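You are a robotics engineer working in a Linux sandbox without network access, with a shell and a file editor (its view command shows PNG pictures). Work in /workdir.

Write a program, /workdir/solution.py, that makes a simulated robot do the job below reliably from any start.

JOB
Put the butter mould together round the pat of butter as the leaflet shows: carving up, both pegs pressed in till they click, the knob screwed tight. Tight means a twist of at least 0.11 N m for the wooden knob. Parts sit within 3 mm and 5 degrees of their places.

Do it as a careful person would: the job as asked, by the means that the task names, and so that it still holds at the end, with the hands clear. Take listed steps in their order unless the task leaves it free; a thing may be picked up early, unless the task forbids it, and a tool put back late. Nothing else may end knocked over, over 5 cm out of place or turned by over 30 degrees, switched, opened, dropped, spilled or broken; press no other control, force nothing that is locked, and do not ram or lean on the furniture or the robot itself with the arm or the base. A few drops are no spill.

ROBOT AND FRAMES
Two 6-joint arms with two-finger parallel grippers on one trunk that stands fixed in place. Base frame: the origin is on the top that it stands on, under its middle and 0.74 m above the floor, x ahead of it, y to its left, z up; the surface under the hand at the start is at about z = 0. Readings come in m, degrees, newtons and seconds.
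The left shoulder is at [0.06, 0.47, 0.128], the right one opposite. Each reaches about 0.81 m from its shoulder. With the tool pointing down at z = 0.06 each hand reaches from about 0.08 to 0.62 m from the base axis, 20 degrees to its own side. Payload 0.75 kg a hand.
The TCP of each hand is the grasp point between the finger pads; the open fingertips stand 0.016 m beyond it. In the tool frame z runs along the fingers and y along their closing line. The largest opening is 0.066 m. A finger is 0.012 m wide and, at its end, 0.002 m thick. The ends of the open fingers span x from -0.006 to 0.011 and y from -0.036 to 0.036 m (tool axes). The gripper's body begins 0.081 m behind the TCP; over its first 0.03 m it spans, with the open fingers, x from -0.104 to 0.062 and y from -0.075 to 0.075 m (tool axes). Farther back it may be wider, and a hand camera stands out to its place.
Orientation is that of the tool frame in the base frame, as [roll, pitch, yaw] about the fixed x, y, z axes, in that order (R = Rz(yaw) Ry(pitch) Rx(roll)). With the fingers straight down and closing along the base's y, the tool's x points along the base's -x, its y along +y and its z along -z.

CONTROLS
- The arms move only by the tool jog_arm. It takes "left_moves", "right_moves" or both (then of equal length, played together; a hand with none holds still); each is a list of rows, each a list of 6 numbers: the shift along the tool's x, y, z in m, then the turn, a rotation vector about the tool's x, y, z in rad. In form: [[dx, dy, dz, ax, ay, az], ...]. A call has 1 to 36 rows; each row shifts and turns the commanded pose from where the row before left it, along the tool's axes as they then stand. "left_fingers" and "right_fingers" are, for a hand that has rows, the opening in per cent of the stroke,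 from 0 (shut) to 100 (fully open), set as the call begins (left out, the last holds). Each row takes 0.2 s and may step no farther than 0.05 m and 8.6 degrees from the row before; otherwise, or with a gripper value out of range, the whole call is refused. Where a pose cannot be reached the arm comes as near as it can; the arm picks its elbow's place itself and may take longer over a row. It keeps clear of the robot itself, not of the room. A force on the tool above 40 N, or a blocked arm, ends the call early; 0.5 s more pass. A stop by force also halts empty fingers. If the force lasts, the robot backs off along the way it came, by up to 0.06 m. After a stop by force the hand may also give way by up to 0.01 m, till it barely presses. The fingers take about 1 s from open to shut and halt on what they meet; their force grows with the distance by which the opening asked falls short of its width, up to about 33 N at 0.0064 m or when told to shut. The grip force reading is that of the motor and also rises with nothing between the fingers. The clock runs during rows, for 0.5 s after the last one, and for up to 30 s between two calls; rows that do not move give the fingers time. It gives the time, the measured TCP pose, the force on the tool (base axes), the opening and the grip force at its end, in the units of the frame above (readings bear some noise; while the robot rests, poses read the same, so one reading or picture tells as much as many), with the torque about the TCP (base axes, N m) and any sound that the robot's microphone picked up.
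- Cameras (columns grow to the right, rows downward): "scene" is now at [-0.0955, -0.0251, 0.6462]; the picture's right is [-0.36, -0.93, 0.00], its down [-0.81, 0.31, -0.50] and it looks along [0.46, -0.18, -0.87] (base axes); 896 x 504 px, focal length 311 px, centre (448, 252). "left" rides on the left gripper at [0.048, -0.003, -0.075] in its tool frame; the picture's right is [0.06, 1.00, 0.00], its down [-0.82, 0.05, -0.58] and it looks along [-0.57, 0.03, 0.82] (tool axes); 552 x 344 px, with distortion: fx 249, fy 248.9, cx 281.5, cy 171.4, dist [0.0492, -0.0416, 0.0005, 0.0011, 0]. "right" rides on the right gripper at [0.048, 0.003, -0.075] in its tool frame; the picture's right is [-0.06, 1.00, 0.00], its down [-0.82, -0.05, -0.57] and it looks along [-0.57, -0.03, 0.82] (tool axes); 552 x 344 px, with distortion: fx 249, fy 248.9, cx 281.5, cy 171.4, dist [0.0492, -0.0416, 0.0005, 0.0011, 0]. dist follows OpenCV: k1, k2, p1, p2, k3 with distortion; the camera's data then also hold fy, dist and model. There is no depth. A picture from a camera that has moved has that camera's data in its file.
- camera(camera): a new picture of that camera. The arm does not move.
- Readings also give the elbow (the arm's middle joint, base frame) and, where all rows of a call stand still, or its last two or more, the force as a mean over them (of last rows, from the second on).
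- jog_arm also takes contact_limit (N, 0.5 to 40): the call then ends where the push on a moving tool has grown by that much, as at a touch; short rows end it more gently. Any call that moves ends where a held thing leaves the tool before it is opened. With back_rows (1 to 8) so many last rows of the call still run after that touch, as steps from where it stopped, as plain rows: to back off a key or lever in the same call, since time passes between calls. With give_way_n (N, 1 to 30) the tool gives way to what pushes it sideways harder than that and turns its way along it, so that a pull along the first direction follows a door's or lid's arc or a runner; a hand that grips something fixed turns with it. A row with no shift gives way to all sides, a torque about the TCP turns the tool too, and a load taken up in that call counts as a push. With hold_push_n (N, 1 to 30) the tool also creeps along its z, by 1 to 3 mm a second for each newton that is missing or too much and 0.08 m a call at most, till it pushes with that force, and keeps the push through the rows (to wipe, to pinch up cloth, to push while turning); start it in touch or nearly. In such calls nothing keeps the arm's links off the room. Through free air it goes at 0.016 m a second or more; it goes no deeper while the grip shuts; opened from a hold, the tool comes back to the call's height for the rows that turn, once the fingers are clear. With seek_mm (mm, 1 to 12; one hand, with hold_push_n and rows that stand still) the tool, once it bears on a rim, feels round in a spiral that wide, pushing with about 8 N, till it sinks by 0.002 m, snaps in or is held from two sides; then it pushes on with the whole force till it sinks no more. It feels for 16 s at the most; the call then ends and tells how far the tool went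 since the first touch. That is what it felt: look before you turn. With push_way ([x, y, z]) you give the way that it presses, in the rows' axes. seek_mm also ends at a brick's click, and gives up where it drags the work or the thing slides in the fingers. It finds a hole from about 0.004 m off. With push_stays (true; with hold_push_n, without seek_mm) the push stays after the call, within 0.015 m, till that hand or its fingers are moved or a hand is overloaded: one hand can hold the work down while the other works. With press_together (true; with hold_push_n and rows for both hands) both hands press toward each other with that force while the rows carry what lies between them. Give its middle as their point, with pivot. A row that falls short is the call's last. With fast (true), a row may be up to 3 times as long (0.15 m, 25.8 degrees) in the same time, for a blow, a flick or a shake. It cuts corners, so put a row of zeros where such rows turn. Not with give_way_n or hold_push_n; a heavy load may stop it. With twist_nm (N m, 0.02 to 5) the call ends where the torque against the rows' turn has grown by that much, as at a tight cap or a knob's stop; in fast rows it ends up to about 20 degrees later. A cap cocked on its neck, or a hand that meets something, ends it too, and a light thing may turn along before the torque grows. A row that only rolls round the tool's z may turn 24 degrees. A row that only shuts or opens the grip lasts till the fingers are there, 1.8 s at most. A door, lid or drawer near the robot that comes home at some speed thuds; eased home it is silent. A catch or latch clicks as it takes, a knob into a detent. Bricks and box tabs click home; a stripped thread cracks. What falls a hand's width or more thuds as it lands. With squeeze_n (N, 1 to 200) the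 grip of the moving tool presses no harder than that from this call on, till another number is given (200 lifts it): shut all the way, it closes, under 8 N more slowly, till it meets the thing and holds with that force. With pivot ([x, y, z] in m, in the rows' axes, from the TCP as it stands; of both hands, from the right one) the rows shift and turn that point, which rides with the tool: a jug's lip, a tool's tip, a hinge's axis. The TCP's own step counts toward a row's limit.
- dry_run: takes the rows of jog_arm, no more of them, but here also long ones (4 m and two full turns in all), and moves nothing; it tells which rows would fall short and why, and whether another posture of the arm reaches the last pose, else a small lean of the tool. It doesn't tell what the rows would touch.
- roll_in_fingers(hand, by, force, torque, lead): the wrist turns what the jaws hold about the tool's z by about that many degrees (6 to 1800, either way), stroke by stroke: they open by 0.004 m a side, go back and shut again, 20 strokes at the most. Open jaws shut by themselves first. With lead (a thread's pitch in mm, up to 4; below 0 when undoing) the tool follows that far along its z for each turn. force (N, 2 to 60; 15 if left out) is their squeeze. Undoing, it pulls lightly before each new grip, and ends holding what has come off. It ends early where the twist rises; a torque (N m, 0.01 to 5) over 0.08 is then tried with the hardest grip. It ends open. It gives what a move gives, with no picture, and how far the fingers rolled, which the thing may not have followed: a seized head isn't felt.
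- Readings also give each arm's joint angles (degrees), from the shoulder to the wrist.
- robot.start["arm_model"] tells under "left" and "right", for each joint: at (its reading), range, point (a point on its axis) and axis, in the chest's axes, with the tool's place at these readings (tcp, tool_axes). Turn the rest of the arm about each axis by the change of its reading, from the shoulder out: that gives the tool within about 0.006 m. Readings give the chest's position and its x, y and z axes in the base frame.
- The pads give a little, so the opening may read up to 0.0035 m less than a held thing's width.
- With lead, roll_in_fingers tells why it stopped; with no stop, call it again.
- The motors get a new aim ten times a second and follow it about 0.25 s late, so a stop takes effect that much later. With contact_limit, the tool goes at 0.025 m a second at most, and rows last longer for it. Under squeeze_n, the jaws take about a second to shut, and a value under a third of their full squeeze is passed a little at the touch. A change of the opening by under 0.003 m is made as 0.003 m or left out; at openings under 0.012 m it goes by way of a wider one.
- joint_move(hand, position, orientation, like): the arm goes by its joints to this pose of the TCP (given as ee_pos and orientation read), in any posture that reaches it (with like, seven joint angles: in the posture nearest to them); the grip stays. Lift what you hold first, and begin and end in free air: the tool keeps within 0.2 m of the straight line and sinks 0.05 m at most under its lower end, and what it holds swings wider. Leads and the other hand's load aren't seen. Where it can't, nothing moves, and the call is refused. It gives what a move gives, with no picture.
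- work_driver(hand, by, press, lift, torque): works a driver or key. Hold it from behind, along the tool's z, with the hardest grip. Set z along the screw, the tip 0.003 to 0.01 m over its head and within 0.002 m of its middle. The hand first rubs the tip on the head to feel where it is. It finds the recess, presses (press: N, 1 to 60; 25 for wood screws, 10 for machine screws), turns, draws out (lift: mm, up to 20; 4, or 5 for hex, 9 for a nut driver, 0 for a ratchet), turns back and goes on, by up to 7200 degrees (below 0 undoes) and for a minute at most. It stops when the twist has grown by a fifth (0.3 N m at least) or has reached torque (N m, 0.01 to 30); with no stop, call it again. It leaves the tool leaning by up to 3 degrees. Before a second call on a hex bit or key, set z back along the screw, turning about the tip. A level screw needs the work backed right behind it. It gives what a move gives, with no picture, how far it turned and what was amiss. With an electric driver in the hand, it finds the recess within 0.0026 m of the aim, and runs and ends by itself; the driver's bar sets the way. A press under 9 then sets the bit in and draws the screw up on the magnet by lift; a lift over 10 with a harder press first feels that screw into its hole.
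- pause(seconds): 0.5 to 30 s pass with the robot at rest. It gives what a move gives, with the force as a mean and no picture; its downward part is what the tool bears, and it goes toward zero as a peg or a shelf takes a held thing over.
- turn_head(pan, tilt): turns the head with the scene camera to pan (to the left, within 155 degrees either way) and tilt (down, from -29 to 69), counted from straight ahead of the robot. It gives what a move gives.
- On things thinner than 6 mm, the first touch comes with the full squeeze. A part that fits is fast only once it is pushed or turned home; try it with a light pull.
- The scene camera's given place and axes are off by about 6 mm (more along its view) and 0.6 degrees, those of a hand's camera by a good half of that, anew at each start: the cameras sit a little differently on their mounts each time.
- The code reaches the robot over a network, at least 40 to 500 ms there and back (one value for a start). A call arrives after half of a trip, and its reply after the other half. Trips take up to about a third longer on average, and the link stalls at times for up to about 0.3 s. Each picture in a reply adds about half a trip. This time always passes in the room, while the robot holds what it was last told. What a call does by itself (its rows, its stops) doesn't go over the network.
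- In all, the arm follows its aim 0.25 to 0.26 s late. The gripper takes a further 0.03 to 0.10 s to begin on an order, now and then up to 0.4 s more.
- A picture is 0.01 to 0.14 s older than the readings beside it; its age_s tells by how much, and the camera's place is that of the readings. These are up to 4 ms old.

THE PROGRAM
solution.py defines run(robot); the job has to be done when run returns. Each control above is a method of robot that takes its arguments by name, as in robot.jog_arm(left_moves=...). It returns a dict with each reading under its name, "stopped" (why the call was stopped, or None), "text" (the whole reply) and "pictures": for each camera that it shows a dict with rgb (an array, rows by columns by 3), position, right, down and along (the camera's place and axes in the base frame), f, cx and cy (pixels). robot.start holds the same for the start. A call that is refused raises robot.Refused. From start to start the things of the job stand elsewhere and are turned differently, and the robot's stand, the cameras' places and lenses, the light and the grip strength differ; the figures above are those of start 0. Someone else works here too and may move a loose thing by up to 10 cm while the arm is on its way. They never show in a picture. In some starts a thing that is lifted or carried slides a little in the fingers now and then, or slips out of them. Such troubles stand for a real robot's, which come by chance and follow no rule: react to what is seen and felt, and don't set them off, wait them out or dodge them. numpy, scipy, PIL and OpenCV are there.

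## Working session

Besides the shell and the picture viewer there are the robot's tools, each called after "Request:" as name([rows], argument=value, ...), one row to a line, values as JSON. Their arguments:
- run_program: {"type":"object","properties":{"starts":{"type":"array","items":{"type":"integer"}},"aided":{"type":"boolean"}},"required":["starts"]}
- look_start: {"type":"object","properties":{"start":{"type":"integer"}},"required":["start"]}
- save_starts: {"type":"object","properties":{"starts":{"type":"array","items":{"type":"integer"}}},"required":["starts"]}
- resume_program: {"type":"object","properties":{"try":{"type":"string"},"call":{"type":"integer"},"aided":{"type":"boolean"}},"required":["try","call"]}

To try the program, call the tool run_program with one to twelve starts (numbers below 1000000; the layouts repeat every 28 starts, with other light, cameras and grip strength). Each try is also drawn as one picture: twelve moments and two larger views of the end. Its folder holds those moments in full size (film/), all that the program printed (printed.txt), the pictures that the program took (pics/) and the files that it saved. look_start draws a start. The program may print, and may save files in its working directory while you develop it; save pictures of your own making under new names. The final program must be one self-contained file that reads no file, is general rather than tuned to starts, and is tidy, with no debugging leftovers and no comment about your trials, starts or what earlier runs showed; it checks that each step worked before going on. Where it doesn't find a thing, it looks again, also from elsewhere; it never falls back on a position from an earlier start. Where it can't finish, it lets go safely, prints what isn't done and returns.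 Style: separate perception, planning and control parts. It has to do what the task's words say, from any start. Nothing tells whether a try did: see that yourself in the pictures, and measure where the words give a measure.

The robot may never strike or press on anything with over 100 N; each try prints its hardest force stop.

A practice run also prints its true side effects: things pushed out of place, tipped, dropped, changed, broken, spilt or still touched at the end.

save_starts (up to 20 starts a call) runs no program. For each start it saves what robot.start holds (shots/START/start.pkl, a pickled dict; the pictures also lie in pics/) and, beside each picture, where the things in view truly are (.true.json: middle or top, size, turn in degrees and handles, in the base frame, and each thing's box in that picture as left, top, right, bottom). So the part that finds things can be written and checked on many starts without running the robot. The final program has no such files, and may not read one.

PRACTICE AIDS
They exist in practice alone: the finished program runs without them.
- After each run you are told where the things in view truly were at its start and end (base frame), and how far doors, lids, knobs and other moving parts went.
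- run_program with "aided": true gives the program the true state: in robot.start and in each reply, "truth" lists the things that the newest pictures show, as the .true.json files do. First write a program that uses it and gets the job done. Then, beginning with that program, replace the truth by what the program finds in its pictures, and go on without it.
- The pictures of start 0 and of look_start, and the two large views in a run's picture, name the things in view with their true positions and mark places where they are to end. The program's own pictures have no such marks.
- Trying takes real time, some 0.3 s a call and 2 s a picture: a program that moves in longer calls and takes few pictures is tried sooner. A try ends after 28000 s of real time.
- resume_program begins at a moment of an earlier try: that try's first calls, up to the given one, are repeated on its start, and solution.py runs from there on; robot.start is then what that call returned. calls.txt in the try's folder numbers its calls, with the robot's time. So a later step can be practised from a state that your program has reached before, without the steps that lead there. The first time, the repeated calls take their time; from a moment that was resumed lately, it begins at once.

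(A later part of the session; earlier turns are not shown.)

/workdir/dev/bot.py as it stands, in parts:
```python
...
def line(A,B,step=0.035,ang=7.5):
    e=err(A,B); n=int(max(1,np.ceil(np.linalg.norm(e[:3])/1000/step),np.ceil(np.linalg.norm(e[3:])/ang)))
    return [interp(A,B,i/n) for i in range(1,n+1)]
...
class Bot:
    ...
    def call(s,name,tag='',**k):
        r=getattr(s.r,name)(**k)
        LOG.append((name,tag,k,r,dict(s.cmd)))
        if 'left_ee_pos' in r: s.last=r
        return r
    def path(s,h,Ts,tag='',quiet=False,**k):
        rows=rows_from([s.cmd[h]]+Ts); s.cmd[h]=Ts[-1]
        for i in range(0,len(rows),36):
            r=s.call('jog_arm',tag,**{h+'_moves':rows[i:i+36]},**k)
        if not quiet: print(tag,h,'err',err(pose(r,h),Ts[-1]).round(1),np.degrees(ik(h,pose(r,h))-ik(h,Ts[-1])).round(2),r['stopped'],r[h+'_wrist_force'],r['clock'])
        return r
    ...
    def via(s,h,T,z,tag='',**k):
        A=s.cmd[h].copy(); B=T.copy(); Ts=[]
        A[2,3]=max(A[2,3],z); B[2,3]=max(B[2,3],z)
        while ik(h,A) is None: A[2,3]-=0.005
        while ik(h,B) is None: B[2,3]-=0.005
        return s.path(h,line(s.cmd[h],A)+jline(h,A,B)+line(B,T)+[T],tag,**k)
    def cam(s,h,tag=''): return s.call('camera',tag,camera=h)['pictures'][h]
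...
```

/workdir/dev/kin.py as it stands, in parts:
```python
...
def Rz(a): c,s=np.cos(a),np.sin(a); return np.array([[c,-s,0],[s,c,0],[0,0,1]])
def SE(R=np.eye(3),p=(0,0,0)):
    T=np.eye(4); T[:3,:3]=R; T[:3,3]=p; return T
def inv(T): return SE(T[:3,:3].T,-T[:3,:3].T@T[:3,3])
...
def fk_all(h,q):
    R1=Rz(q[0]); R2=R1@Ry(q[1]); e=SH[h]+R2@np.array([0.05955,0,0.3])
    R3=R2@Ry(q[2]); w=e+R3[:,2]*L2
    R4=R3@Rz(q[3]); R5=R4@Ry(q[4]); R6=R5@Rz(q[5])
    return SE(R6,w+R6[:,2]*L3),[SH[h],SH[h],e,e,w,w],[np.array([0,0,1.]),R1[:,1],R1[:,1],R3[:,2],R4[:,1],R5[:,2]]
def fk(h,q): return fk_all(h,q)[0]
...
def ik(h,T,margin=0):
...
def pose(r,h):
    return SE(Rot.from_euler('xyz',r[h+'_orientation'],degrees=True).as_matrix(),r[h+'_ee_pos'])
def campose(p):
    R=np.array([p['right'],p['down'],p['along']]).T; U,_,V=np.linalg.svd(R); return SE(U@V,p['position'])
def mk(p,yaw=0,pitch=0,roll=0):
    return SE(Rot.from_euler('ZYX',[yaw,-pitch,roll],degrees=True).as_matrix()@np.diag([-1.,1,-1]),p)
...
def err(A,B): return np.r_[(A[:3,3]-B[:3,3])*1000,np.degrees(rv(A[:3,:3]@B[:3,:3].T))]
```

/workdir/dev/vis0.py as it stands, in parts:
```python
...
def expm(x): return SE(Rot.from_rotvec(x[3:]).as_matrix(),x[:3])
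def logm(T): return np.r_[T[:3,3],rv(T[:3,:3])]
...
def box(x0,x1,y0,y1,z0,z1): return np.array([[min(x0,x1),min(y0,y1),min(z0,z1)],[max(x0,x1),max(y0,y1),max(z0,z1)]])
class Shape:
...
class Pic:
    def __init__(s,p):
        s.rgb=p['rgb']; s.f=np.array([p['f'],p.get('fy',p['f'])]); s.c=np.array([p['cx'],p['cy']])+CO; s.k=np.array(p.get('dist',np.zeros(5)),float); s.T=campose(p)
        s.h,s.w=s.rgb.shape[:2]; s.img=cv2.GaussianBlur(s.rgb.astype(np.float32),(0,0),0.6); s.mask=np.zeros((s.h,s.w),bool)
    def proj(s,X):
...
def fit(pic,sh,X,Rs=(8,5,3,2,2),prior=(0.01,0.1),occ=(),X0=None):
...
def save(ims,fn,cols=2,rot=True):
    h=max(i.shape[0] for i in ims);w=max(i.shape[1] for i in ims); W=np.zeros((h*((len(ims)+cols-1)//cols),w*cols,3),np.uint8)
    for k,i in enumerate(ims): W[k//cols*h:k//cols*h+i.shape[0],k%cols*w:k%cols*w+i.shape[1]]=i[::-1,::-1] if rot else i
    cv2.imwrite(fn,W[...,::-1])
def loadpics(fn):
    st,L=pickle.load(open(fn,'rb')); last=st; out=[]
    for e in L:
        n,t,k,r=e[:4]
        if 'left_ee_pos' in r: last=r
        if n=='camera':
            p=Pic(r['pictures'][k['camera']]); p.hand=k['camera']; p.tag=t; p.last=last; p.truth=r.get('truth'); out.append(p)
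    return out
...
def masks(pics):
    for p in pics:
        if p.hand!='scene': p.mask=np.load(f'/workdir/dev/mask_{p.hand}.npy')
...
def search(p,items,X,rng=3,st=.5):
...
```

Request:
run_program(starts=[1])

```text
start 1: the program ran to its end; ended at 198 s after 190 calls; force stops 0; side effects: none; picture: runs/006_start1/film.png
truly, at the start (base frame, m): butter mould base middle [0.265, -0.01, 0.022], turned -90.0 degrees; carved print block middle [0.188, 0.228, 0.018], turned -118.0 degrees; butter pat middle [0.33, 0.19, 0.034], turned -90.0 degrees; grooved side board middle [0.373, -0.245, 0.052], turned -90.0 degrees; grooved side board middle [0.437, -0.245, 0.052], turned -90.0 degrees; end board middle [0.245, -0.171, 0.043], turned -90.0 degrees; end board middle [0.245, -0.219, 0.043], turned -90.0 degrees; clamp yoke middle [0.149, -0.163, 0.017], turned 167.0 degrees; clamp yoke middle [0.176, -0.302, 0.029], turned -177.0 degrees; press plate middle [0.43, 0.19, 0.022], turned -90.0 degrees; locking peg middle [0.415, 0.018, 0.06], turned -90.0 degrees; locking peg middle [0.415, -0.038, 0.06], turned -90.0 degrees; wooden knob middle [0.432, 0.296, 0.028], turned -85.0 degrees; work board middle [0.33, -0.01, 0.024], turned -90.0 degrees; butter mould leaflet middle [0.595, 0.26, 0.133], turned -90.0 degrees
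truly, at the end (base frame, m): butter mould base middle [0.265, -0.01, 0.022], turned -90.0 degrees; carved print block middle [0.188, 0.228, 0.018], turned -118.0 degrees; butter pat middle [0.33, 0.19, 0.034], turned -90.0 degrees; grooved side board middle [0.373, -0.245, 0.052], turned -90.0 degrees; grooved side board middle [0.437, -0.245, 0.052], turned -90.0 degrees; end board middle [0.245, -0.171, 0.043], turned -90.0 degrees; end board middle [0.245, -0.219, 0.043], turned -90.0 degrees; clamp yoke middle [0.149, -0.163, 0.017], turned 167.0 degrees; clamp yoke middle [0.176, -0.302, 0.029], turned -177.0 degrees; press plate middle [0.43, 0.19, 0.022], turned -90.0 degrees; locking peg middle [0.415, 0.018, 0.06], turned -90.0 degrees; locking peg middle [0.415, -0.038, 0.06], turned -90.0 degrees; wooden knob middle [0.432, 0.296, 0.028], turned -85.0 degrees; work board middle [0.33, -0.01, 0.024], turned -90.0 degrees; butter mould leaflet middle [0.595, 0.26, 0.133], turned -90.0 degrees
 left err [ 1.6 -2.1 -3.5 -0.3  0.4  0. ] [ 0.08  0.63  0.11 -0.45 -0.51  0.11] None [7.3, -3.5, 3.9] 2.9
h0 right err [ 0.   0.2  5.5  0.3 -0.5 -0. ] [ 0.12 -0.51 -0.23 -0.29  0.25  0.17] None [1.0, 1.5, 2.9] 6.9
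 right err [ 0.7  0.4  4.9  0.5 -0.8  0.2] [ 0.34 -0.68 -0.22 -0.81  0.31  0.48] None [0.1, 1.2, 4.6] 66.4
100 0.066 0.1
75 0.0499 0.1
50 0.0331 0.0
25 0.017 0.0
10 0.006 0.0
0 0.0 21.1
50 0.0331 0.0
100 0.066 0.1
 right err [ 0.5  1.1 -2.5  0.2 -0.  -0.1] [ 0.03  0.14  0.35  0.18 -0.58  0.12] None [8.2, 4.9, 2.6] 89.8
h0 left err [ 0.4 -0.1  3.9 -0.2 -0.4  0.1] [-0.09 -0.35 -0.15  0.32  0.12 -0.22] None [0.1, -2.1, 4.5] 94.1
 left err [ 0.7 -2.   3.5 -0.5 -0.7 -0.1] [-0.31 -0.28 -0.4   0.7   0.1  -0.51] None [-0.1, -0.5, 3.9] 152.6
100 0.066 0.1
75 0.0499 0.1
50 0.0331 0.0
25 0.0161 0.1
10 0.006 0.1
0 0.0 20.2
50 0.0331 0.1
100 0.066 0.0
 left err [ 0.7  0.8 -1.5 -0.4 -0.1 -0. ] [ 0.45 -0.11  0.39 -0.32 -0.54  0.47] None [7.2, -3.4, 1.9] 176.0
 right err [-2.1  1.9  0.8 -0.1 -0.2  0.3] [ 0.39  0.28 -0.62 -0.22  0.36  0.08] None [1.9, 6.7, 3.0] 180.2
 left err [ 0.3  1.8  4.4 -0.5 -0.8 -0. ] [ 0.26 -0.81  0.1  -0.04  0.02  0.4 ] None [0.0, 0.7, 4.0] 185.0
 right err [ 0.1  1.5 -7.5 -1.1  0.2  0.1] [ 0.14  1.34 -0.83 -0.23  0.59  0.04] None [7.1, 17.8, 3.2] 189.9
 left err [ 0.2  1.7  3.3 -0.4 -0.6  0. ] [ 0.22 -0.7   0.17 -0.04 -0.05  0.32] None [0.6, -1.1, 2.0] 191.5
 right err [ 0.7  1.3 -6.6 -1.1  0.  -0.1] [ 0.14  1.28 -0.91 -0.41  0.65  0.23] None [5.0, 16.4, 3.4] 196.3
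 left err [-0.1  1.9  2.7 -0.3 -0.6  0.1] [ 0.18 -0.7   0.24  0.05 -0.07  0.21] None [-0.5, 0.3, 0.9] 197.9
```

```bash
cd /workdir/dev; sed -i 's/s.img=cv2.GaussianBlur(s.rgb.astype(np.float32),(0,0),0.6)/s.img=cv2.GaussianBlur(s.rgb.astype(np.float32),(0,0),0.6); s.lin=cv2.GaussianBlur((255*(s.rgb\/255.)**2.2).astype(np.float32),(0,0),0.6)/' vis0.py
cat > t5.py <<'EOF'
from vis0 import *
fn='../runs/006_start1/log.pkl'
pics=loadpics(fn); masks(pics); st,L=pickle.load(open(fn,'rb')); cmds=[e[4] for e in L if e[0]=='camera']
B=Shape([box(-.105,.105,-.06,.06,-.02,0)],[box(-.0499,.0499,-.0299,.0299,-.0035,1),box(-.0304,.0304,.0316,.0404,-.011,1),box(-.0304,.0304,-.0316,-.0404,-.011,1)],[(.073,0,0,.0043),(-.073,0,0,.0043)])
W=SE(Rz(-np.pi/2),[.265,-.01,.032]); out={}
for h in ('right','left'):
    M=expm(np.mean([logm(inv(pose(p.last,h))@p.T) for p in pics if p.hand==h],0)); X=None; rows=[]
    for p,c in zip(pics,cmds):
        if p.hand!=h or p.tag not in('hyst','pause'): continue
        if X is None: X=search(p,[(B,np.eye(4))],inv(p.T)@W,7,.7)
        else: X=inv(p.T)@prev@X
        X=fit(p,B,X,(8,5,3))[0]; p.img=p.lin; X,sc,rms=fit(p,B,X,(3,2,2)); prev=p.T
        rows.append(np.degrees([ik(h,c[h]),ik(h,p.T@inv(M)),ik(h,W@inv(X)@inv(M)),ik(h,pose(p.last,h))]))
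    A=np.array(rows); out[h]=A
pickle.dump(out,open('hyst.pkl','wb'))
im=np.full((900,1800,3),255,np.uint8)
for r,h in enumerate(out):
    A=out[h]
    for j in range(6):
        o=np.array([150+300*j,225+450*r]); cv2.line(im,(o[0]-150,o[1]),(o[0]+150,o[1]),(200,200,200))
        for k,col in ((0,(0,0,0)),(1,(255,0,0)),(2,(0,0,255))):
            y=A[:,k,j]-A[0,0,j]
            if k==2: y=y-np.mean(A[:,2,j]-A[:,1,j])
            pts=np.c_[np.linspace(-140,140,len(y)),-y*100]+o; cv2.polylines(im,[pts.astype(np.int32)],False,col,1,cv2.LINE_AA)
    print(h,'q',A[0,0].round(0),'true-read sd',np.std(A[:,2]-A[:,1],0),'mean',np.mean(A[:,2]-A[:,1],0),'pose-cam sd',np.std(A[:,3]-A[:,1],0),'pause',A[-1,1]-A[-2,1])
cv2.imwrite('../pics/a.png',im)
EOF
python3 t5.py
```

```text
right q [ 66.  29.  71.   0.  81. -14.] true-read sd [0.0301 0.0348 0.0623 0.0409 0.0438 0.0428] mean [ 0.2822  0.4329 -0.7029 -0.8018 -0.5734  2.9332] pose-cam sd [0.0254 0.0502 0.096  0.065  0.1004 0.0404] pause [-0.0701 -0.2332  0.1935 -0.0336  0.0287 -0.0235]
left q [-67.  33.  64.   0.  84.  13.] true-read sd [0.0253 0.0353 0.0687 0.0539 0.0563 0.045 ] mean [-1.2203  0.1936  0.5658  2.8297 -1.5802  2.0297] pose-cam sd [0.0229 0.0446 0.0704 0.0627 0.0836 0.053 ] pause [-0.0378 -0.2576  0.3189 -0.0235 -0.1066 -0.0151]
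```

View /workdir/pics/a.png

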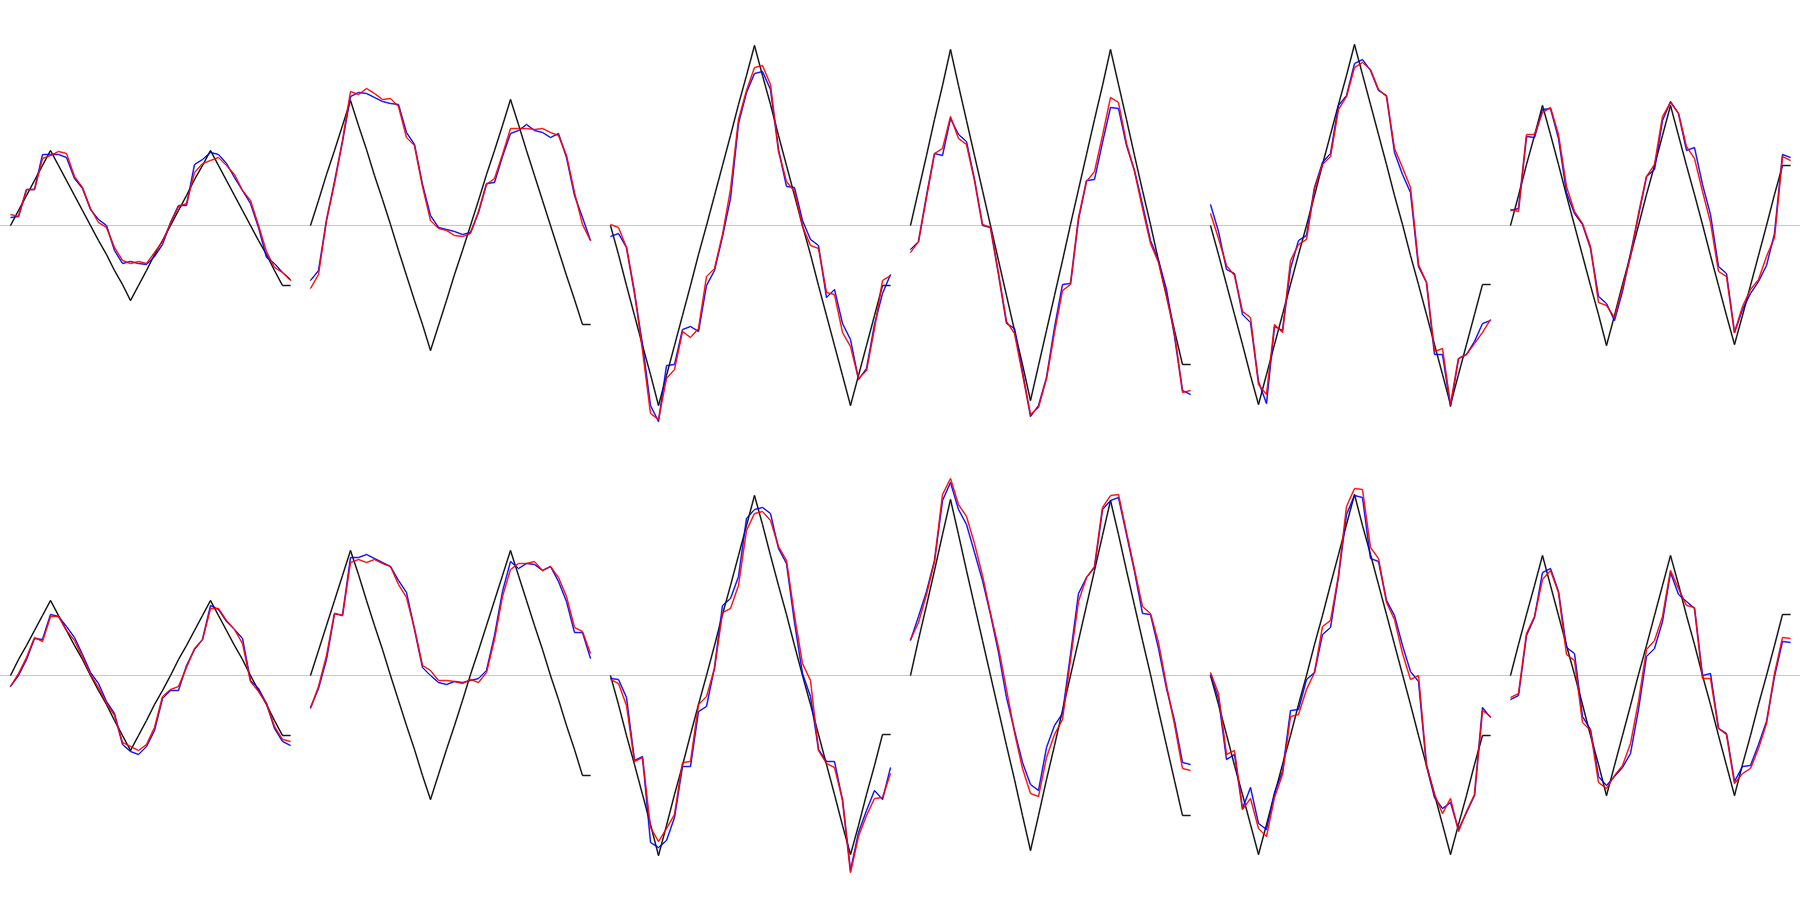

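```bash
cd /workdir/dev; python3 -c "
from vis0 import *
out=pickle.load(open('hyst.pkl','rb'))
for h,A in out.items():
    A=np.radians(A); off=np.mean(A[:,2]-A[:,1],0)
    for k in (1,3): print(h,k,np.std([err(fk(h,a[2]),fk(h,a[k]+off)) for a in A],0))
pics=loadpics('../runs/006_start1/log.pkl')
F=[p for p in pics if p.tag=='fing']; H=[p for p in pics if p.tag=='hand']
save([p.rgb for p in (F[0],F[2],F[5],F[8+3],H[0],H[1])],'../pics/a.png',3)
"
cd ..; cat > solution.py <<'EOF'
import sys; sys.path.insert(0,'/workdir/dev')
from bot import *
def run(robot):
    b=Bot(robot); h='right'
    def show(tag,r): print(tag,r['clock'],err(pose(r,h),b.cmd[h]).round(1),np.degrees(ik(h,pose(r,h))-ik(h,b.cmd[h])).round(2),r[h+'_wrist_force'],r['stopped'])
    try:
        b.via('left',mk([0.3,0.35,0.22]),0.2)
        for z in (0.15,0.11,0.13,0.135,0.13):
            show('go',b.path(h,line(b.cmd[h],mk([0.265,-0.01,z],80)),quiet=True))
            for s in (.5,1,2,4,8): show('  pause',b.call('pause',seconds=s))
        for i in range(3): show('  zero',b.path(h,[b.cmd[h]]*5,quiet=True))
        for ax in (0,2,1):
          for i in range(8):
            T=b.cmd[h].copy(); T[ax,3]-=0.0005*(1 if ax!=1 else -1); r=b.path(h,[T],quiet=True); print(ax,r[h+'_ee_pos'],np.degrees(ik(h,pose(r,h))).round(2))
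    finally:
        b.save()
EOF
```

```text
right 1 [0.138  0.1442 0.0865 0.0225 0.0405 0.0173]
right 3 [0.1735 0.2768 0.2539 0.0876 0.0553 0.035 ]
left 1 [0.1263 0.1315 0.1494 0.0246 0.0554 0.0172]
left 3 [0.3226 0.2742 0.1863 0.0682 0.0872 0.056 ]
```

Request:
run_program(starts=[1])

```text
start 1: the program ran to its end; ended at 137 s after 58 calls; force stops 0; side effects: none; picture: runs/007_start1/film.png
truly, at the start (base frame, m): butter mould base middle [0.265, -0.01, 0.022], turned -90.0 degrees; carved print block middle [0.188, 0.228, 0.018], turned -118.0 degrees; butter pat middle [0.33, 0.19, 0.034], turned -90.0 degrees; grooved side board middle [0.373, -0.245, 0.052], turned -90.0 degrees; grooved side board middle [0.437, -0.245, 0.052], turned -90.0 degrees; end board middle [0.245, -0.171, 0.043], turned -90.0 degrees; end board middle [0.245, -0.219, 0.043], turned -90.0 degrees; clamp yoke middle [0.149, -0.163, 0.017], turned 167.0 degrees; clamp yoke middle [0.176, -0.302, 0.029], turned -177.0 degrees; press plate middle [0.43, 0.19, 0.022], turned -90.0 degrees; locking peg middle [0.415, 0.018, 0.06], turned -90.0 degrees; locking peg middle [0.415, -0.038, 0.06], turned -90.0 degrees; wooden knob middle [0.432, 0.296, 0.028], turned -85.0 degrees; work board middle [0.33, -0.01, 0.024], turned -90.0 degrees; butter mould leaflet middle [0.595, 0.26, 0.133], turned -90.0 degrees
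truly, at the end (base frame, m): butter mould base middle [0.265, -0.01, 0.022], turned -90.0 degrees; carved print block middle [0.188, 0.228, 0.018], turned -118.0 degrees; butter pat middle [0.33, 0.19, 0.034], turned -90.0 degrees; grooved side board middle [0.373, -0.245, 0.052], turned -90.0 degrees; grooved side board middle [0.437, -0.245, 0.052], turned -90.0 degrees; end board middle [0.245, -0.171, 0.043], turned -90.0 degrees; end board middle [0.245, -0.219, 0.043], turned -90.0 degrees; clamp yoke middle [0.149, -0.163, 0.017], turned 167.0 degrees; clamp yoke middle [0.176, -0.302, 0.029], turned -177.0 degrees; press plate middle [0.43, 0.19, 0.022], turned -90.0 degrees; locking peg middle [0.415, 0.018, 0.06], turned -90.0 degrees; locking peg middle [0.415, -0.038, 0.06], turned -90.0 degrees; wooden knob middle [0.432, 0.296, 0.028], turned -85.0 degrees; work board middle [0.33, -0.01, 0.024], turned -90.0 degrees; butter mould leaflet middle [0.595, 0.26, 0.133], turned -90.0 degrees
3 -1.16 -0.49  0.7   0.35] [1.6, 4.7, 3.2] None
  pause 91.3 [ 1.5  1.5  2.9 -0.2 -0.5 -0.2] [ 0.12  0.4  -1.22 -0.51  0.81  0.35] [2.3, 3.2, 3.4] None
  pause 94.1 [ 1.3  1.3  2.4 -0.2 -0.5 -0.2] [ 0.13  0.34 -1.04 -0.51  0.67  0.36] [1.2, 2.2, 2.3] None
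  pause 98.8 [ 1.   1.   1.4 -0.3 -0.5 -0.2] [ 0.15  0.35 -0.85 -0.53  0.58  0.39] [0.4, 1.3, 1.3] None
  pause 107.7 [ 0.8  1.   0.6 -0.4 -0.4 -0.1] [ 0.18  0.42 -0.82 -0.56  0.58  0.33] [0.3, -0.3, 0.2] None
  zero 109.5 [ 0.8  0.9  0.5 -0.4 -0.4 -0.1] [ 0.18  0.4  -0.77 -0.56  0.54  0.32] [0.9, 1.1, 1.1] None
  zero 111.3 [ 0.7  0.9  0.4 -0.5 -0.3 -0.1] [ 0.16  0.49 -0.91 -0.48  0.71  0.3 ] [0.7, -0.5, 0.8] None
  zero 113.1 [ 0.7  0.9  0.3 -0.5 -0.3 -0.1] [ 0.16  0.5  -0.89 -0.48  0.69  0.3 ] [-0.8, 0.3, 0.4] None
0 [0.2657, -0.0091, 0.1302] [ 66.14  31.28  63.21  -0.48  85.8  -13.72]
0 [0.2657, -0.0089, 0.1301] [ 66.18  31.23  63.32  -0.56  85.63 -13.68]
0 [0.2658, -0.0091, 0.13] [ 66.16  31.19  63.39  -0.56  85.59 -13.7 ]
0 [0.2649, -0.0086, 0.1301] [ 66.25  31.31  63.17  -0.48  85.81 -13.62]
0 [0.2643, -0.0084, 0.1299] [ 66.32  31.3   63.23  -0.48  85.76 -13.55]
0 [0.2637, -0.0084, 0.1293] [ 66.38  31.26  63.42  -0.48  85.62 -13.48]
0 [0.2632, -0.0091, 0.1278] [ 66.42  31.25  63.72  -0.53  85.52 -13.44]
0 [0.2618, -0.0087, 0.1275] [ 66.58  31.21  63.85  -0.53  85.44 -13.28]
2 [0.2617, -0.0089, 0.1268] [ 66.59  31.25  63.91  -0.55  85.43 -13.26]
2 [0.2615, -0.0092, 0.1255] [ 66.6   31.2   64.25  -0.55  85.14 -13.25]
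2 [0.2614, -0.0093, 0.1254] [ 66.61  31.17  64.32  -0.55  85.1  -13.25]
2 [0.2614, -0.0094, 0.1254] [ 66.6   31.15  64.35  -0.55  85.09 -13.25]
2 [0.2615, -0.0091, 0.1254] [ 66.6   31.22  64.23  -0.55  85.14 -13.25]
2 [0.2615, -0.0092, 0.1254] [ 66.6   31.2   64.27  -0.55  85.12 -13.25]
2 [0.2616, -0.0089, 0.1254] [ 66.59  31.19  64.28  -0.53  85.02 -13.26]
2 [0.2617, -0.0089, 0.1246] [ 66.58  31.22  64.38  -0.53  84.89 -13.27]
1 [0.2616, -0.009, 0.1245] [ 66.59  31.19  64.45  -0.53  84.85 -13.26]
1 [0.2616, -0.009, 0.1245] [ 66.59  31.19  64.45  -0.53  84.85 -13.26]
1 [0.2616, -0.009, 0.1245] [ 66.59  31.19  64.45  -0.53  84.85 -13.26]
1 [0.2616, -0.009, 0.1245] [ 66.59  31.19  64.45  -0.53  84.85 -13.26]
1 [0.2616, -0.009, 0.1245] [ 66.59  31.19  64.45  -0.53  84.85 -13.26]
1 [0.2617, -0.0089, 0.1246] [ 66.57  31.14  64.52  -0.51  84.74 -13.28]
1 [0.262, -0.0078, 0.1265] [ 66.61  31.19  64.08  -0.56  84.91 -13.24]
1 [0.2621, -0.0072, 0.1266] [ 66.62  31.24  63.96  -0.53  84.88 -13.23]
```

View /workdir/pics/a.png

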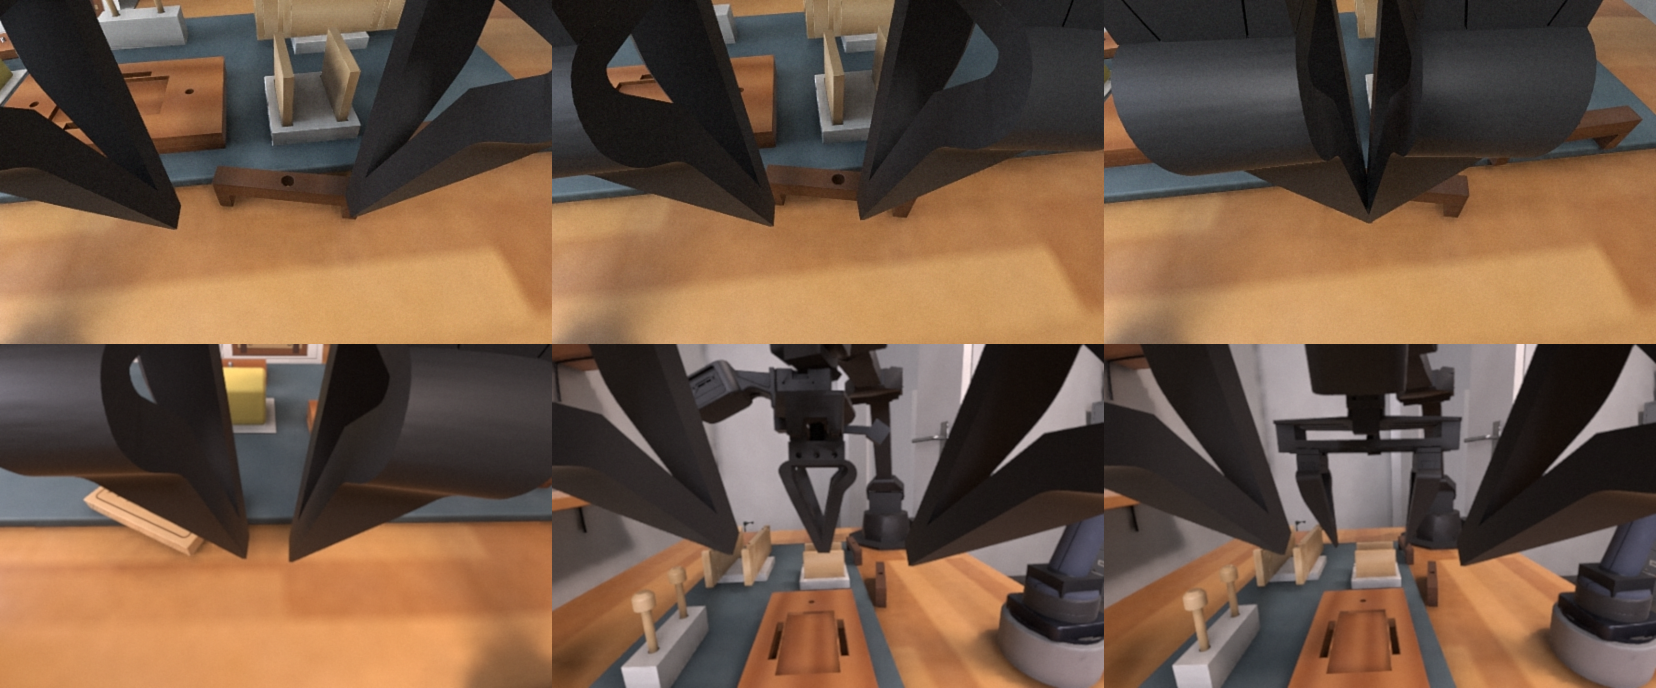

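```bash
cd /workdir; cat runs/007_start1/printed.txt | head -36
```

```text
 left err [ 1.6 -2.  -3.5 -0.4  0.6  0. ] [ 0.23  0.71  0.03 -0.63 -0.38  0.26] None [7.3, -3.3, 3.8] 2.9
go 5.9 [-0.6  0.1  2.1 -0.3 -0.2 -0.3] [ 0.21  0.14 -0.64 -0.36  0.72  0.51] [-5.6, -13.7, -4.9] None
  pause 7.2 [ 0.   0.6  2.2 -0.3 -0.4 -0.3] [ 0.2   0.21 -0.78 -0.44  0.67  0.5 ] [-5.4, -13.0, -4.4] None
  pause 8.9 [ 0.1  0.8  2.3 -0.3 -0.4 -0.3] [ 0.2   0.27 -0.89 -0.44  0.72  0.5 ] [-5.3, -11.2, -3.9] None
  pause 11.7 [ 0.2  1.   2.4 -0.3 -0.4 -0.3] [ 0.2   0.32 -1.   -0.44  0.78  0.5 ] [-4.2, -9.6, -2.5] None
  pause 16.5 [ 0.2  1.2  2.4 -0.3 -0.4 -0.3] [ 0.21  0.37 -1.08 -0.44  0.81  0.51] [-3.9, -7.9, -1.4] None
  pause 25.3 [ 0.4  1.5  2.1 -0.3 -0.4 -0.3] [ 0.2   0.46 -1.17 -0.44  0.81  0.5 ] [-1.8, -4.5, -1.1] None
go 26.6 [ 0.1  0.1  5.6  0.  -0.5 -0.2] [ 0.18 -0.31 -0.55 -0.47  0.65  0.44] [0.8, 2.7, 3.0] None
  pause 27.9 [-0.2 -0.5  4.  -0.1 -0.5 -0.2] [ 0.19 -0.34 -0.19 -0.49  0.42  0.46] [0.9, 2.8, 2.6] None
  pause 29.7 [-0.2 -0.7  3.6 -0.2 -0.5 -0.2] [ 0.19 -0.29 -0.2  -0.51  0.47  0.46] [1.8, 3.4, 2.7] None
  pause 32.5 [ 0.  -0.9  3.  -0.2 -0.4 -0.2] [ 0.12 -0.28 -0.1  -0.42  0.39  0.38] [0.7, 1.9, 1.6] None
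  pause 37.3 [-0.2 -1.2  2.3 -0.3 -0.4 -0.2] [ 0.14 -0.26 -0.   -0.44  0.36  0.4 ] [0.7, 0.6, 1.8] None
  pause 46.1 [-0.3 -1.3  1.6 -0.4 -0.3 -0.2] [ 0.15 -0.19  0.02 -0.46  0.37  0.42] [0.0, -0.4, 1.6] None
go 47.1 [-0.4 -1.4 -4.8 -0.8 -0.2 -0.2] [ 0.17  0.34  0.35 -0.48  0.02  0.41] [-3.3, -7.2, -3.7] None
  pause 48.4 [-0.3 -1.4 -4.3 -0.8 -0.2 -0.2] [ 0.16  0.34  0.26 -0.48  0.11  0.4 ] [-3.8, -6.4, -3.4] None
  pause 50.3 [-0.2 -1.2 -3.7 -0.7 -0.2 -0.2] [ 0.15  0.3   0.21 -0.46  0.1   0.39] [-2.2, -5.3, -3.9] None
  pause 53.1 [ 0.  -1.  -3.2 -0.7 -0.2 -0.2] [ 0.14  0.35  0.03 -0.46  0.23  0.37] [-1.3, -4.0, -1.5] None
  pause 58.0 [ 0.5 -0.9 -2.8 -0.7 -0.3 -0.2] [ 0.12  0.31  0.02 -0.53  0.16  0.36] [-0.7, -2.9, -1.4] None
  pause 66.8 [ 0.5 -0.7 -2.3 -0.6 -0.3 -0.2] [ 0.12  0.26 -0.   -0.51  0.13  0.36] [-0.6, -0.6, -1.2] None
go 67.8 [ 0.3 -1.3 -4.  -0.8 -0.2 -0.2] [ 0.1   0.4   0.1  -0.48  0.21  0.33] [-3.6, -7.0, -3.7] None
  pause 69.1 [ 0.5 -1.  -3.2 -0.7 -0.2 -0.2] [ 0.08  0.39 -0.04 -0.46  0.26  0.31] [-3.2, -8.8, -3.8] None
  pause 70.9 [ 0.5 -0.8 -2.9 -0.8 -0.3 -0.2] [ 0.13  0.41 -0.13 -0.56  0.31  0.37] [-3.4, -6.6, -3.7] None
  pause 73.7 [ 0.5 -0.7 -2.1 -0.7 -0.3 -0.2] [ 0.13  0.34 -0.16 -0.53  0.31  0.36] [-2.0, -4.5, -2.1] None
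  pause 78.4 [ 0.6 -0.4 -1.6 -0.7 -0.3 -0.2] [ 0.13  0.4  -0.37 -0.53  0.45  0.36] [-1.5, -4.0, -2.0] None
  pause 87.2 [ 0.9  0.1 -1.2 -0.6 -0.3 -0.2] [ 0.11  0.45 -0.53 -0.51  0.47  0.34] [-1.6, -1.6, -0.3] None
go 88.2 [ 1.5  1.7  3.5 -0.1 -0.5 -0.2] [ 0.12  0.35 -1.26 -0.49  0.79  0.35] [2.0, 3.5, 4.3] None
  pause 89.5 [ 1.5  1.6  3.1 -0.1 -0.5 -0.2] [ 0.11  0.33 -1.16 -0.49  0.7   0.35] [1.6, 4.7, 3.2] None
  pause 91.3 [ 1.5  1.5  2.9 -0.2 -0.5 -0.2] [ 0.12  0.4  -1.22 -0.51  0.81  0.35] [2.3, 3.2, 3.4] None
  pause 94.1 [ 1.3  1.3  2.4 -0.2 -0.5 -0.2] [ 0.13  0.34 -1.04 -0.51  0.67  0.36] [1.2, 2.2, 2.3] None
  pause 98.8 [ 1.   1.   1.4 -0.3 -0.5 -0.2] [ 0.15  0.35 -0.85 -0.53  0.58  0.39] [0.4, 1.3, 1.3] None
  pause 107.7 [ 0.8  1.   0.6 -0.4 -0.4 -0.1] [ 0.18  0.42 -0.82 -0.56  0.58  0.33] [0.3, -0.3, 0.2] None
  zero 109.5 [ 0.8  0.9  0.5 -0.4 -0.4 -0.1] [ 0.18  0.4  -0.77 -0.56  0.54  0.32] [0.9, 1.1, 1.1] None
  zero 111.3 [ 0.7  0.9  0.4 -0.5 -0.3 -0.1] [ 0.16  0.49 -0.91 -0.48  0.71  0.3 ] [0.7, -0.5, 0.8] None
  zero 113.1 [ 0.7  0.9  0.3 -0.5 -0.3 -0.1] [ 0.16  0.5  -0.89 -0.48  0.69  0.3 ] [-0.8, 0.3, 0.4] None
0 [0.2657, -0.0091, 0.1302] [ 66.14  31.28  63.21  -0.48  85.8  -13.72]
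0 [0.2657, -0.0089, 0.1301] [ 66.18  31.23  63.32  -0.56  85.63 -13.68]
```

```bash
cd /workdir/dev; cat >> kin.py <<'EOF'
def jac(h,q):
    T,P,A=fk_all(h,q); return np.array([np.r_[np.cross(a,T[:3,3]-p),a] for p,a in zip(P,A)]).T
EOF
python3 -c "
from vis0 import *
for fn,h in (('006_start1','right'),('006_start1','left'),('007_start1','right'),('005_start0','right'),('005_start0','left')):
    st,L=pickle.load(open(f'../runs/{fn}/log.pkl','rb')); E=[];U=[]
    for n,t,k,r,c in L:
        if 'left_ee_pos' in r and (h+'_moves' in k or n=='pause') and t!='fing':
            q=ik(h,pose(r,h)); tau=jac(h,q).T@np.r_[r[h+'_wrist_force'],r[h+'_moment']]; E.append(np.degrees(q-ik(h,c[h]))); U.append(tau)
    E=np.array(E);U=np.array(U)
    print(fn,h,[(np.polyfit(E[:,j],U[:,j],1).round(2).tolist(),np.corrcoef(E[:,j],U[:,j])[0,1].round(2).item()) for j in range(6)])
    if fn=='006_start1' and h=='right':
        for e,u in list(zip(E,U))[:22]: print(e.round(2),u.round(2))
    if fn=='007_start1':
        for e,u in list(zip(E,U))[-25:]: print(e.round(2),u.round(2))
"
```

```text
006_start1 right [([0.67, -0.03], 0.33), ([-0.08, 0.31], -0.06), ([3.92, 0.15], 0.57), ([0.21, 0.07], 0.36), ([3.83, -1.05], 0.6), ([0.01, 0.0], 0.12)]
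[ 0.12 -0.51 -0.23 -0.29  0.25  0.17] [-0.17 -1.18 -1.04 -0.03 -0.11  0.03]
[-0.1  -0.72  0.22 -0.5   0.2  -0.13] [-0.05 -0.35  1.12 -0.12  1.24 -0.03]
[ 0.07 -0.33  0.17 -0.73  0.54  0.27] [ 0.15  0.7   3.01 -0.    2.32 -0.01]
[-0.11 -0.3   0.17 -0.35  0.42  0.03] [-0.47  1.18  3.86 -0.28  2.73 -0.03]
[ 0.07 -0.14 -0.05 -0.68  0.32 -0.05] [-0.15  0.16  1.6  -0.16  1.42 -0.05]
[-0.09  0.02 -0.25 -0.67  0.48  0.28] [ 0.08  1.33  3.93 -0.1   2.75 -0.  ]
[ 0.11  0.34 -0.16 -0.49  0.37  0.25] [-0.23  0.61  1.02 -0.04  0.71 -0.01]
[ 0.23  0.59 -0.2  -0.22 -0.21  0.04] [-0.15 -1.25 -3.41  0.05 -2.14  0.04]
[ 0.14  0.77 -0.14 -0.18  0.06  0.05] [-0.15  1.8   2.41  0.01  1.    0.05]
[ 0.24  1.04 -0.21 -0.32 -0.2   0.39] [ 0.39 -0.61 -3.59  0.21 -2.59  0.01]
[ 0.14  1.34 -0.61 -0.05  0.26  0.35] [ 0.12  0.95 -0.56  0.14 -1.09  0.04]
[ 0.18  1.49 -0.81 -0.17  0.13  0.12] [ 0.11  0.53 -2.22  0.1  -2.26  0.  ]
[ 0.29  1.39 -0.51 -0.29 -0.22  0.45] [ 0.62 -0.1  -3.93  0.34 -3.39  0.04]
[ 0.22  1.64 -0.93  0.    0.19 -0.07] [-0.43 -0.62 -3.93 -0.13 -3.13  0.02]
[ 0.24  1.44 -0.76 -0.09 -0.03 -0.05] [ 0.23 -0.13 -3.77  0.13 -3.18 -0.02]
[ 0.35  1.36 -0.68 -0.11 -0.17 -0.03] [-0.   -0.35 -3.95  0.04 -3.26  0.03]
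[ 0.21  1.   -0.17 -0.38 -0.2   0.06] [-0.17  0.32 -2.21 -0.2  -2.15 -0.04]
[ 0.03  0.74 -0.29 -0.42 -0.17  0.19] [-0.15 -0.54 -3.28 -0.15 -2.59 -0.02]
[-0.01  0.48 -0.42 -0.37 -0.13 -0.05] [ 0.19 -0.18 -1.96 -0.02 -1.69 -0.03]
[-0.04  0.22 -0.08 -0.3   0.24  0.11] [-0.22  0.22  0.76 -0.15  0.57  0.  ]
[ 0.01 -0.04  0.11 -0.57  0.38 -0.  ] [ 0.22  0.77  3.19 -0.01  2.36 -0.04]
[-0.02 -0.08 -0.13 -0.27  0.44  0.13] [-0.47  1.15  3.76 -0.17  2.6   0.03]
006_start1 left [([0.31, -0.0], 0.23), ([0.14, 0.07], 0.11), ([4.53, -0.47], 0.47), ([0.2, -0.07], 0.45), ([4.4, -0.56], 0.63), ([0.06, 0.01], 0.57)]
007_start1 right [([-0.52, 0.06], -0.11), ([-0.76, 0.23], -0.21), ([2.39, 1.42], 0.53), ([0.67, 0.35], 0.3), ([-2.19, 1.25], -0.39), ([0.08, -0.03], 0.34)]
[ 0.16  0.5  -0.89 -0.48  0.69  0.3 ] [ 0.45 -0.15 -0.06  0.18  0.06 -0.02]
[ 0.11  0.55 -0.96 -0.48  0.7   0.24] [ 0.18 -0.25 -0.01  0.05  0.22 -0.04]
[ 0.09  0.54 -0.92 -0.56  0.56  0.24] [-0.28 -1.2  -1.96 -0.15 -0.98  0.01]
[ 0.02  0.55 -0.93 -0.56  0.55  0.17] [ 0.01 -1.26 -1.55 -0.02 -0.59 -0.01]
[ 0.06  0.72 -1.23 -0.48  0.81  0.19] [ 0.3  -1.18 -2.33  0.08 -1.35  0.02]
[ 0.08  0.76 -1.26 -0.48  0.79  0.21] [-0.02 -1.16 -2.38 -0.03 -1.41 -0.01]
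[ 0.09  0.76 -1.14 -0.48  0.68  0.22] [ 0.05 -1.4  -2.56  0.01 -1.37 -0.  ]
[ 0.07  0.8  -0.92 -0.53  0.61  0.22] [ 0.06 -1.23 -2.78  0.06 -1.67  0.02]
[ 0.19  0.8  -0.87 -0.53  0.56  0.33] [ 0.25  0.06 -1.13  0.06 -0.93 -0.03]
[ 0.2   0.84 -0.89 -0.55  0.64  0.34] [-0.19 -1.19 -2.97 -0.13 -1.85 -0.04]
[ 0.2   0.77 -0.62 -0.55  0.44  0.35] [-0.21 -0.79 -2.9  -0.07 -1.98  0.03]
[ 0.21  0.73 -0.63 -0.55  0.49  0.36] [-0.5  -1.16 -3.02 -0.21 -1.9  -0.  ]
[ 0.2   0.7  -0.68 -0.55  0.57  0.35] [-0.07 -0.21 -0.74 -0.   -0.48 -0.01]
[ 0.21  0.76 -0.88 -0.55  0.71  0.35] [-0.06 -0.39 -1.39 -0.03 -0.88 -0.04]
[ 0.2   0.73 -0.92 -0.55  0.78  0.35] [-0.08 -0.61 -1.43 -0.09 -0.81 -0.01]
[ 0.2   0.71 -0.99 -0.53  0.77  0.34] [-0.   -0.47 -1.36 -0.01 -0.79 -0.  ]
[ 0.19  0.73 -0.95 -0.53  0.72  0.33] [ 0.22 -1.42 -2.94  0.07 -1.7  -0.02]
[ 0.17  0.59 -0.71 -0.53  0.61  0.32] [ 0.18 -0.6  -1.56  0.08 -0.98 -0.01]
[ 0.15  0.49 -0.53 -0.53  0.54  0.29] [-0.39 -0.56 -1.8  -0.16 -1.21 -0.01]
[ 0.12  0.38 -0.35 -0.53  0.46  0.27] [ 0.65  0.11  0.09  0.27  0.03 -0.02]
[ 0.1   0.28 -0.17 -0.53  0.39  0.25] [-0.05 -0.44 -0.55 -0.   -0.14  0.01]
[ 0.08  0.17  0.01 -0.53  0.32  0.23] [ 0.14  1.61  3.25  0.05  1.93 -0.01]
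[ 0.04  0.01  0.25 -0.51  0.13  0.19] [0.1  0.95 2.73 0.05 1.85 0.02]
[ 0.06 -0.05 -0.01 -0.56  0.23  0.21] [-0.37  1.95  4.09 -0.14  2.43 -0.05]
[ 0.04 -0.1   0.06 -0.53  0.12  0.19] [ 0.    1.06  3.79  0.02  2.65 -0.03]
005_start0 right [([0.68, 0.07], 0.42), ([0.35, -0.73], 0.18), ([-0.34, -0.91], -0.21), ([-0.01, -0.02], -0.03), ([0.37, -0.12], 0.36), ([0.0, 0.01], 0.18)]
005_start0 left [([0.27, -0.06], 0.13), ([0.4, -0.96], 0.64), ([-0.31, -1.49], -0.69), ([-0.2, -0.14], -0.44), ([0.44, -0.39], 0.53), ([-0.03, 0.01], -0.27)]
```

```bash
cd /workdir; cat > solution.py <<'EOF'
import sys; sys.path.insert(0,'/workdir/dev')
from bot import *
def run(robot):
    b=Bot(robot); h='right'; rng=np.random.default_rng(0)
    M=expm=SE(Rot.from_rotvec([-0.4695,-0.4968,1.5731]).as_matrix(),[0.048,0.0031,-0.0744])
    def rd(): return campose(b.cam(h))@inv(M)
    try:
        b.via('left',mk([0.3,0.35,0.22]),0.2)
        T0=mk([0.265,-0.01,0.13],80); b.via(h,T0,0.2)
        for mode in ('above','dither','above2','none'):
            E=[]
            for i in range(8):
                T=T0.copy(); T[:3,3]+=rng.uniform(-.0015,.0015,3); q=ik(h,T)
                if mode=='above': P=[SE(p=[0,0,z])@T for z in (.012,.012,.008,.004,.002,0)]
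                if mode=='above2':
                    d=np.radians([.6,-1.6,-1.2,1,1,1]); P=[fk(h,q+d*s) for s in (1,1,.7,.4,.2,0)]
                if mode=='dither':
                    d=np.radians([.5,1.4,-1.2,.8,.8,.8]); P=[fk(h,q+d*s) for s in (1,-.85,.7,-.6,.5,-.4,.3,-.2,.1,0)]
                if mode=='none': P=[T]
                b.path(h,P,quiet=True); E.append(err(rd(),T))
            print(mode,np.mean(E,0).round(2),np.std(E,0).round(2)); print(np.array(E)[:,:3].T.round(1))
        for ax,st in ((2,-.0004),(0,.0004)):
            E=[]
            for i in range(24):
                T=b.cmd[h].copy(); T[ax,3]+=st; b.path(h,[T],quiet=True); E.append(err(rd(),T))
            print(ax); print(np.array(E)[:,:3].T.round(1))
    finally:
        b.save()
EOF
```

```text
(no output)
```

Request:
run_program(starts=[1])

```text
start 1: the program ran to its end; ended at 152 s after 162 calls; force stops 0; side effects: none; picture: runs/008_start1/film.png
truly, at the start (base frame, m): butter mould base middle [0.265, -0.01, 0.022], turned -90.0 degrees; carved print block middle [0.188, 0.228, 0.018], turned -118.0 degrees; butter pat middle [0.33, 0.19, 0.034], turned -90.0 degrees; grooved side board middle [0.373, -0.245, 0.052], turned -90.0 degrees; grooved side board middle [0.437, -0.245, 0.052], turned -90.0 degrees; end board middle [0.245, -0.171, 0.043], turned -90.0 degrees; end board middle [0.245, -0.219, 0.043], turned -90.0 degrees; clamp yoke middle [0.149, -0.163, 0.017], turned 167.0 degrees; clamp yoke middle [0.176, -0.302, 0.029], turned -177.0 degrees; press plate middle [0.43, 0.19, 0.022], turned -90.0 degrees; locking peg middle [0.415, 0.018, 0.06], turned -90.0 degrees; locking peg middle [0.415, -0.038, 0.06], turned -90.0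 degrees; wooden knob middle [0.432, 0.296, 0.028], turned -85.0 degrees; work board middle [0.33, -0.01, 0.024], turned -90.0 degrees; butter mould leaflet middle [0.595, 0.26, 0.133], turned -90.0 degrees
truly, at the end (base frame, m): butter mould base middle [0.265, -0.01, 0.022], turned -90.0 degrees; carved print block middle [0.188, 0.228, 0.018], turned -118.0 degrees; butter pat middle [0.33, 0.19, 0.034], turned -90.0 degrees; grooved side board middle [0.373, -0.245, 0.052], turned -90.0 degrees; grooved side board middle [0.437, -0.245, 0.052], turned -90.0 degrees; end board middle [0.245, -0.171, 0.043], turned -90.0 degrees; end board middle [0.245, -0.219, 0.043], turned -90.0 degrees; clamp yoke middle [0.149, -0.163, 0.017], turned 167.0 degrees; clamp yoke middle [0.176, -0.302, 0.029], turned -177.0 degrees; press plate middle [0.43, 0.19, 0.022], turned -90.0 degrees; locking peg middle [0.415, 0.018, 0.06], turned -90.0 degrees; locking peg middle [0.415, -0.038, 0.06], turned -90.0 degrees; wooden knob middle [0.432, 0.296, 0.028], turned -85.0 degrees; work board middle [0.33, -0.01, 0.024], turned -90.0 degrees; butter mould leaflet middle [0.595, 0.26, 0.133], turned -90.0 degrees
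 left err [ 1.6 -2.  -3.5 -0.4  0.6  0. ] [ 0.23  0.71  0.03 -0.63 -0.38  0.26] None [7.3, -3.3, 3.8] 2.9
 right err [ 1.9  1.3  4.4  0.1 -0.3 -0.2] [-0.04  0.16 -1.12 -0.24  0.69  0.18] None [1.9, 2.8, 2.8] 6.7
above [ 0.99  0.33  1.82 -0.07 -0.29  0.05] [0.53 0.43 1.69 0.15 0.06 0.09]
[[ 1.7  1.6  0.6  0.2  1.1  1.1  0.3  1.3]
 [-0.  -0.6  0.6  0.6  0.9  0.4  0.5  0.3]
 [ 1.8  1.3  4.8  4.3  0.3  1.6 -0.1  0.8]]
dither [ 0.72 -0.7  -5.33 -0.7  -0.08 -0.04] [0.7  0.4  1.18 0.13 0.07 0.12]
[[ 1.7  0.8  1.4  0.8  0.4  0.1 -0.6  1.1]
 [-0.3 -1.2 -0.3 -0.4 -1.  -1.1 -0.2 -1. ]
 [-3.7 -3.9 -5.4 -6.  -5.5 -7.5 -6.2 -4.5]]
above2 [-0.29  0.2   1.61  0.33 -0.34 -0.09] [0.8  0.86 1.4  0.13 0.1  0.17]
[[ 0.  -0.8 -1.4 -0.4  1.5 -0.1 -0.9 -0.3]
 [-0.1  1.7  0.5 -1.5  0.  -0.   0.4  0.7]
 [ 2.   3.4  0.4 -0.5  1.8 -0.   2.6  3.2]]
none [-0.12 -0.55  1.28  0.34 -0.16  0.06] [0.61 0.84 1.51 0.12 0.04 0.01]
[[-0.7 -0.3 -0.5  0.8  1.  -0.5 -0.5 -0.4]
 [-0.1  0.1  0.1 -0.6 -1.2  0.6 -1.4 -2. ]
 [ 4.3  1.9  1.9  0.9  0.9  0.6  1.3 -1.5]]
2
[[-0.3 -0.2 -0.1 -0.   0.1  0.1  0.5  0.5  0.5  0.4  0.4  0.5  0.5  0.5  0.6  0.5  0.8  0.7  0.6  0.6  0.7  0.8  0.6  0.6]
 [-1.9 -1.7 -1.6 -1.5 -1.4 -1.4 -1.  -1.  -1.  -1.1 -0.8 -0.6 -0.6 -0.5 -0.1 -0.1  0.  -0.  -0.1 -0.1 -0.   0.2 -0.  -0.1]
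 [-1.  -0.6 -0.   0.5  0.6  0.9  1.2  1.4  1.6  2.   2.1  2.   2.2  2.3  2.6  2.7  2.4  2.4  2.5  2.5  2.2  2.2  2.5  2.6]]
0
[[ 0.2 -0.1 -0.4 -0.8 -1.1 -1.4 -1.5 -0.9 -1.2 -1.5 -1.8 -0.7 -0.6  0.4  0.1 -0.2 -0.5 -0.8 -1.1 -1.1 -0.4 -0.7 -1.  -1.1]
 [-0.2 -0.  -0.  -0.1 -0.1 -0.2 -0.2 -0.8 -0.6 -0.5 -0.4 -1.  -1.1 -1.5 -1.4 -1.4 -1.3 -1.2 -1.1 -1.1 -0.8 -0.7 -0.6 -0.6]
 [ 2.4  2.1  1.9  1.7  1.5  1.5  1.4  0.6  0.5  0.4  0.4  0.4  0.5  0.6  0.5  0.5  0.4  0.7  0.8  0.5  1.   0.8  0.8  0.9]]
```

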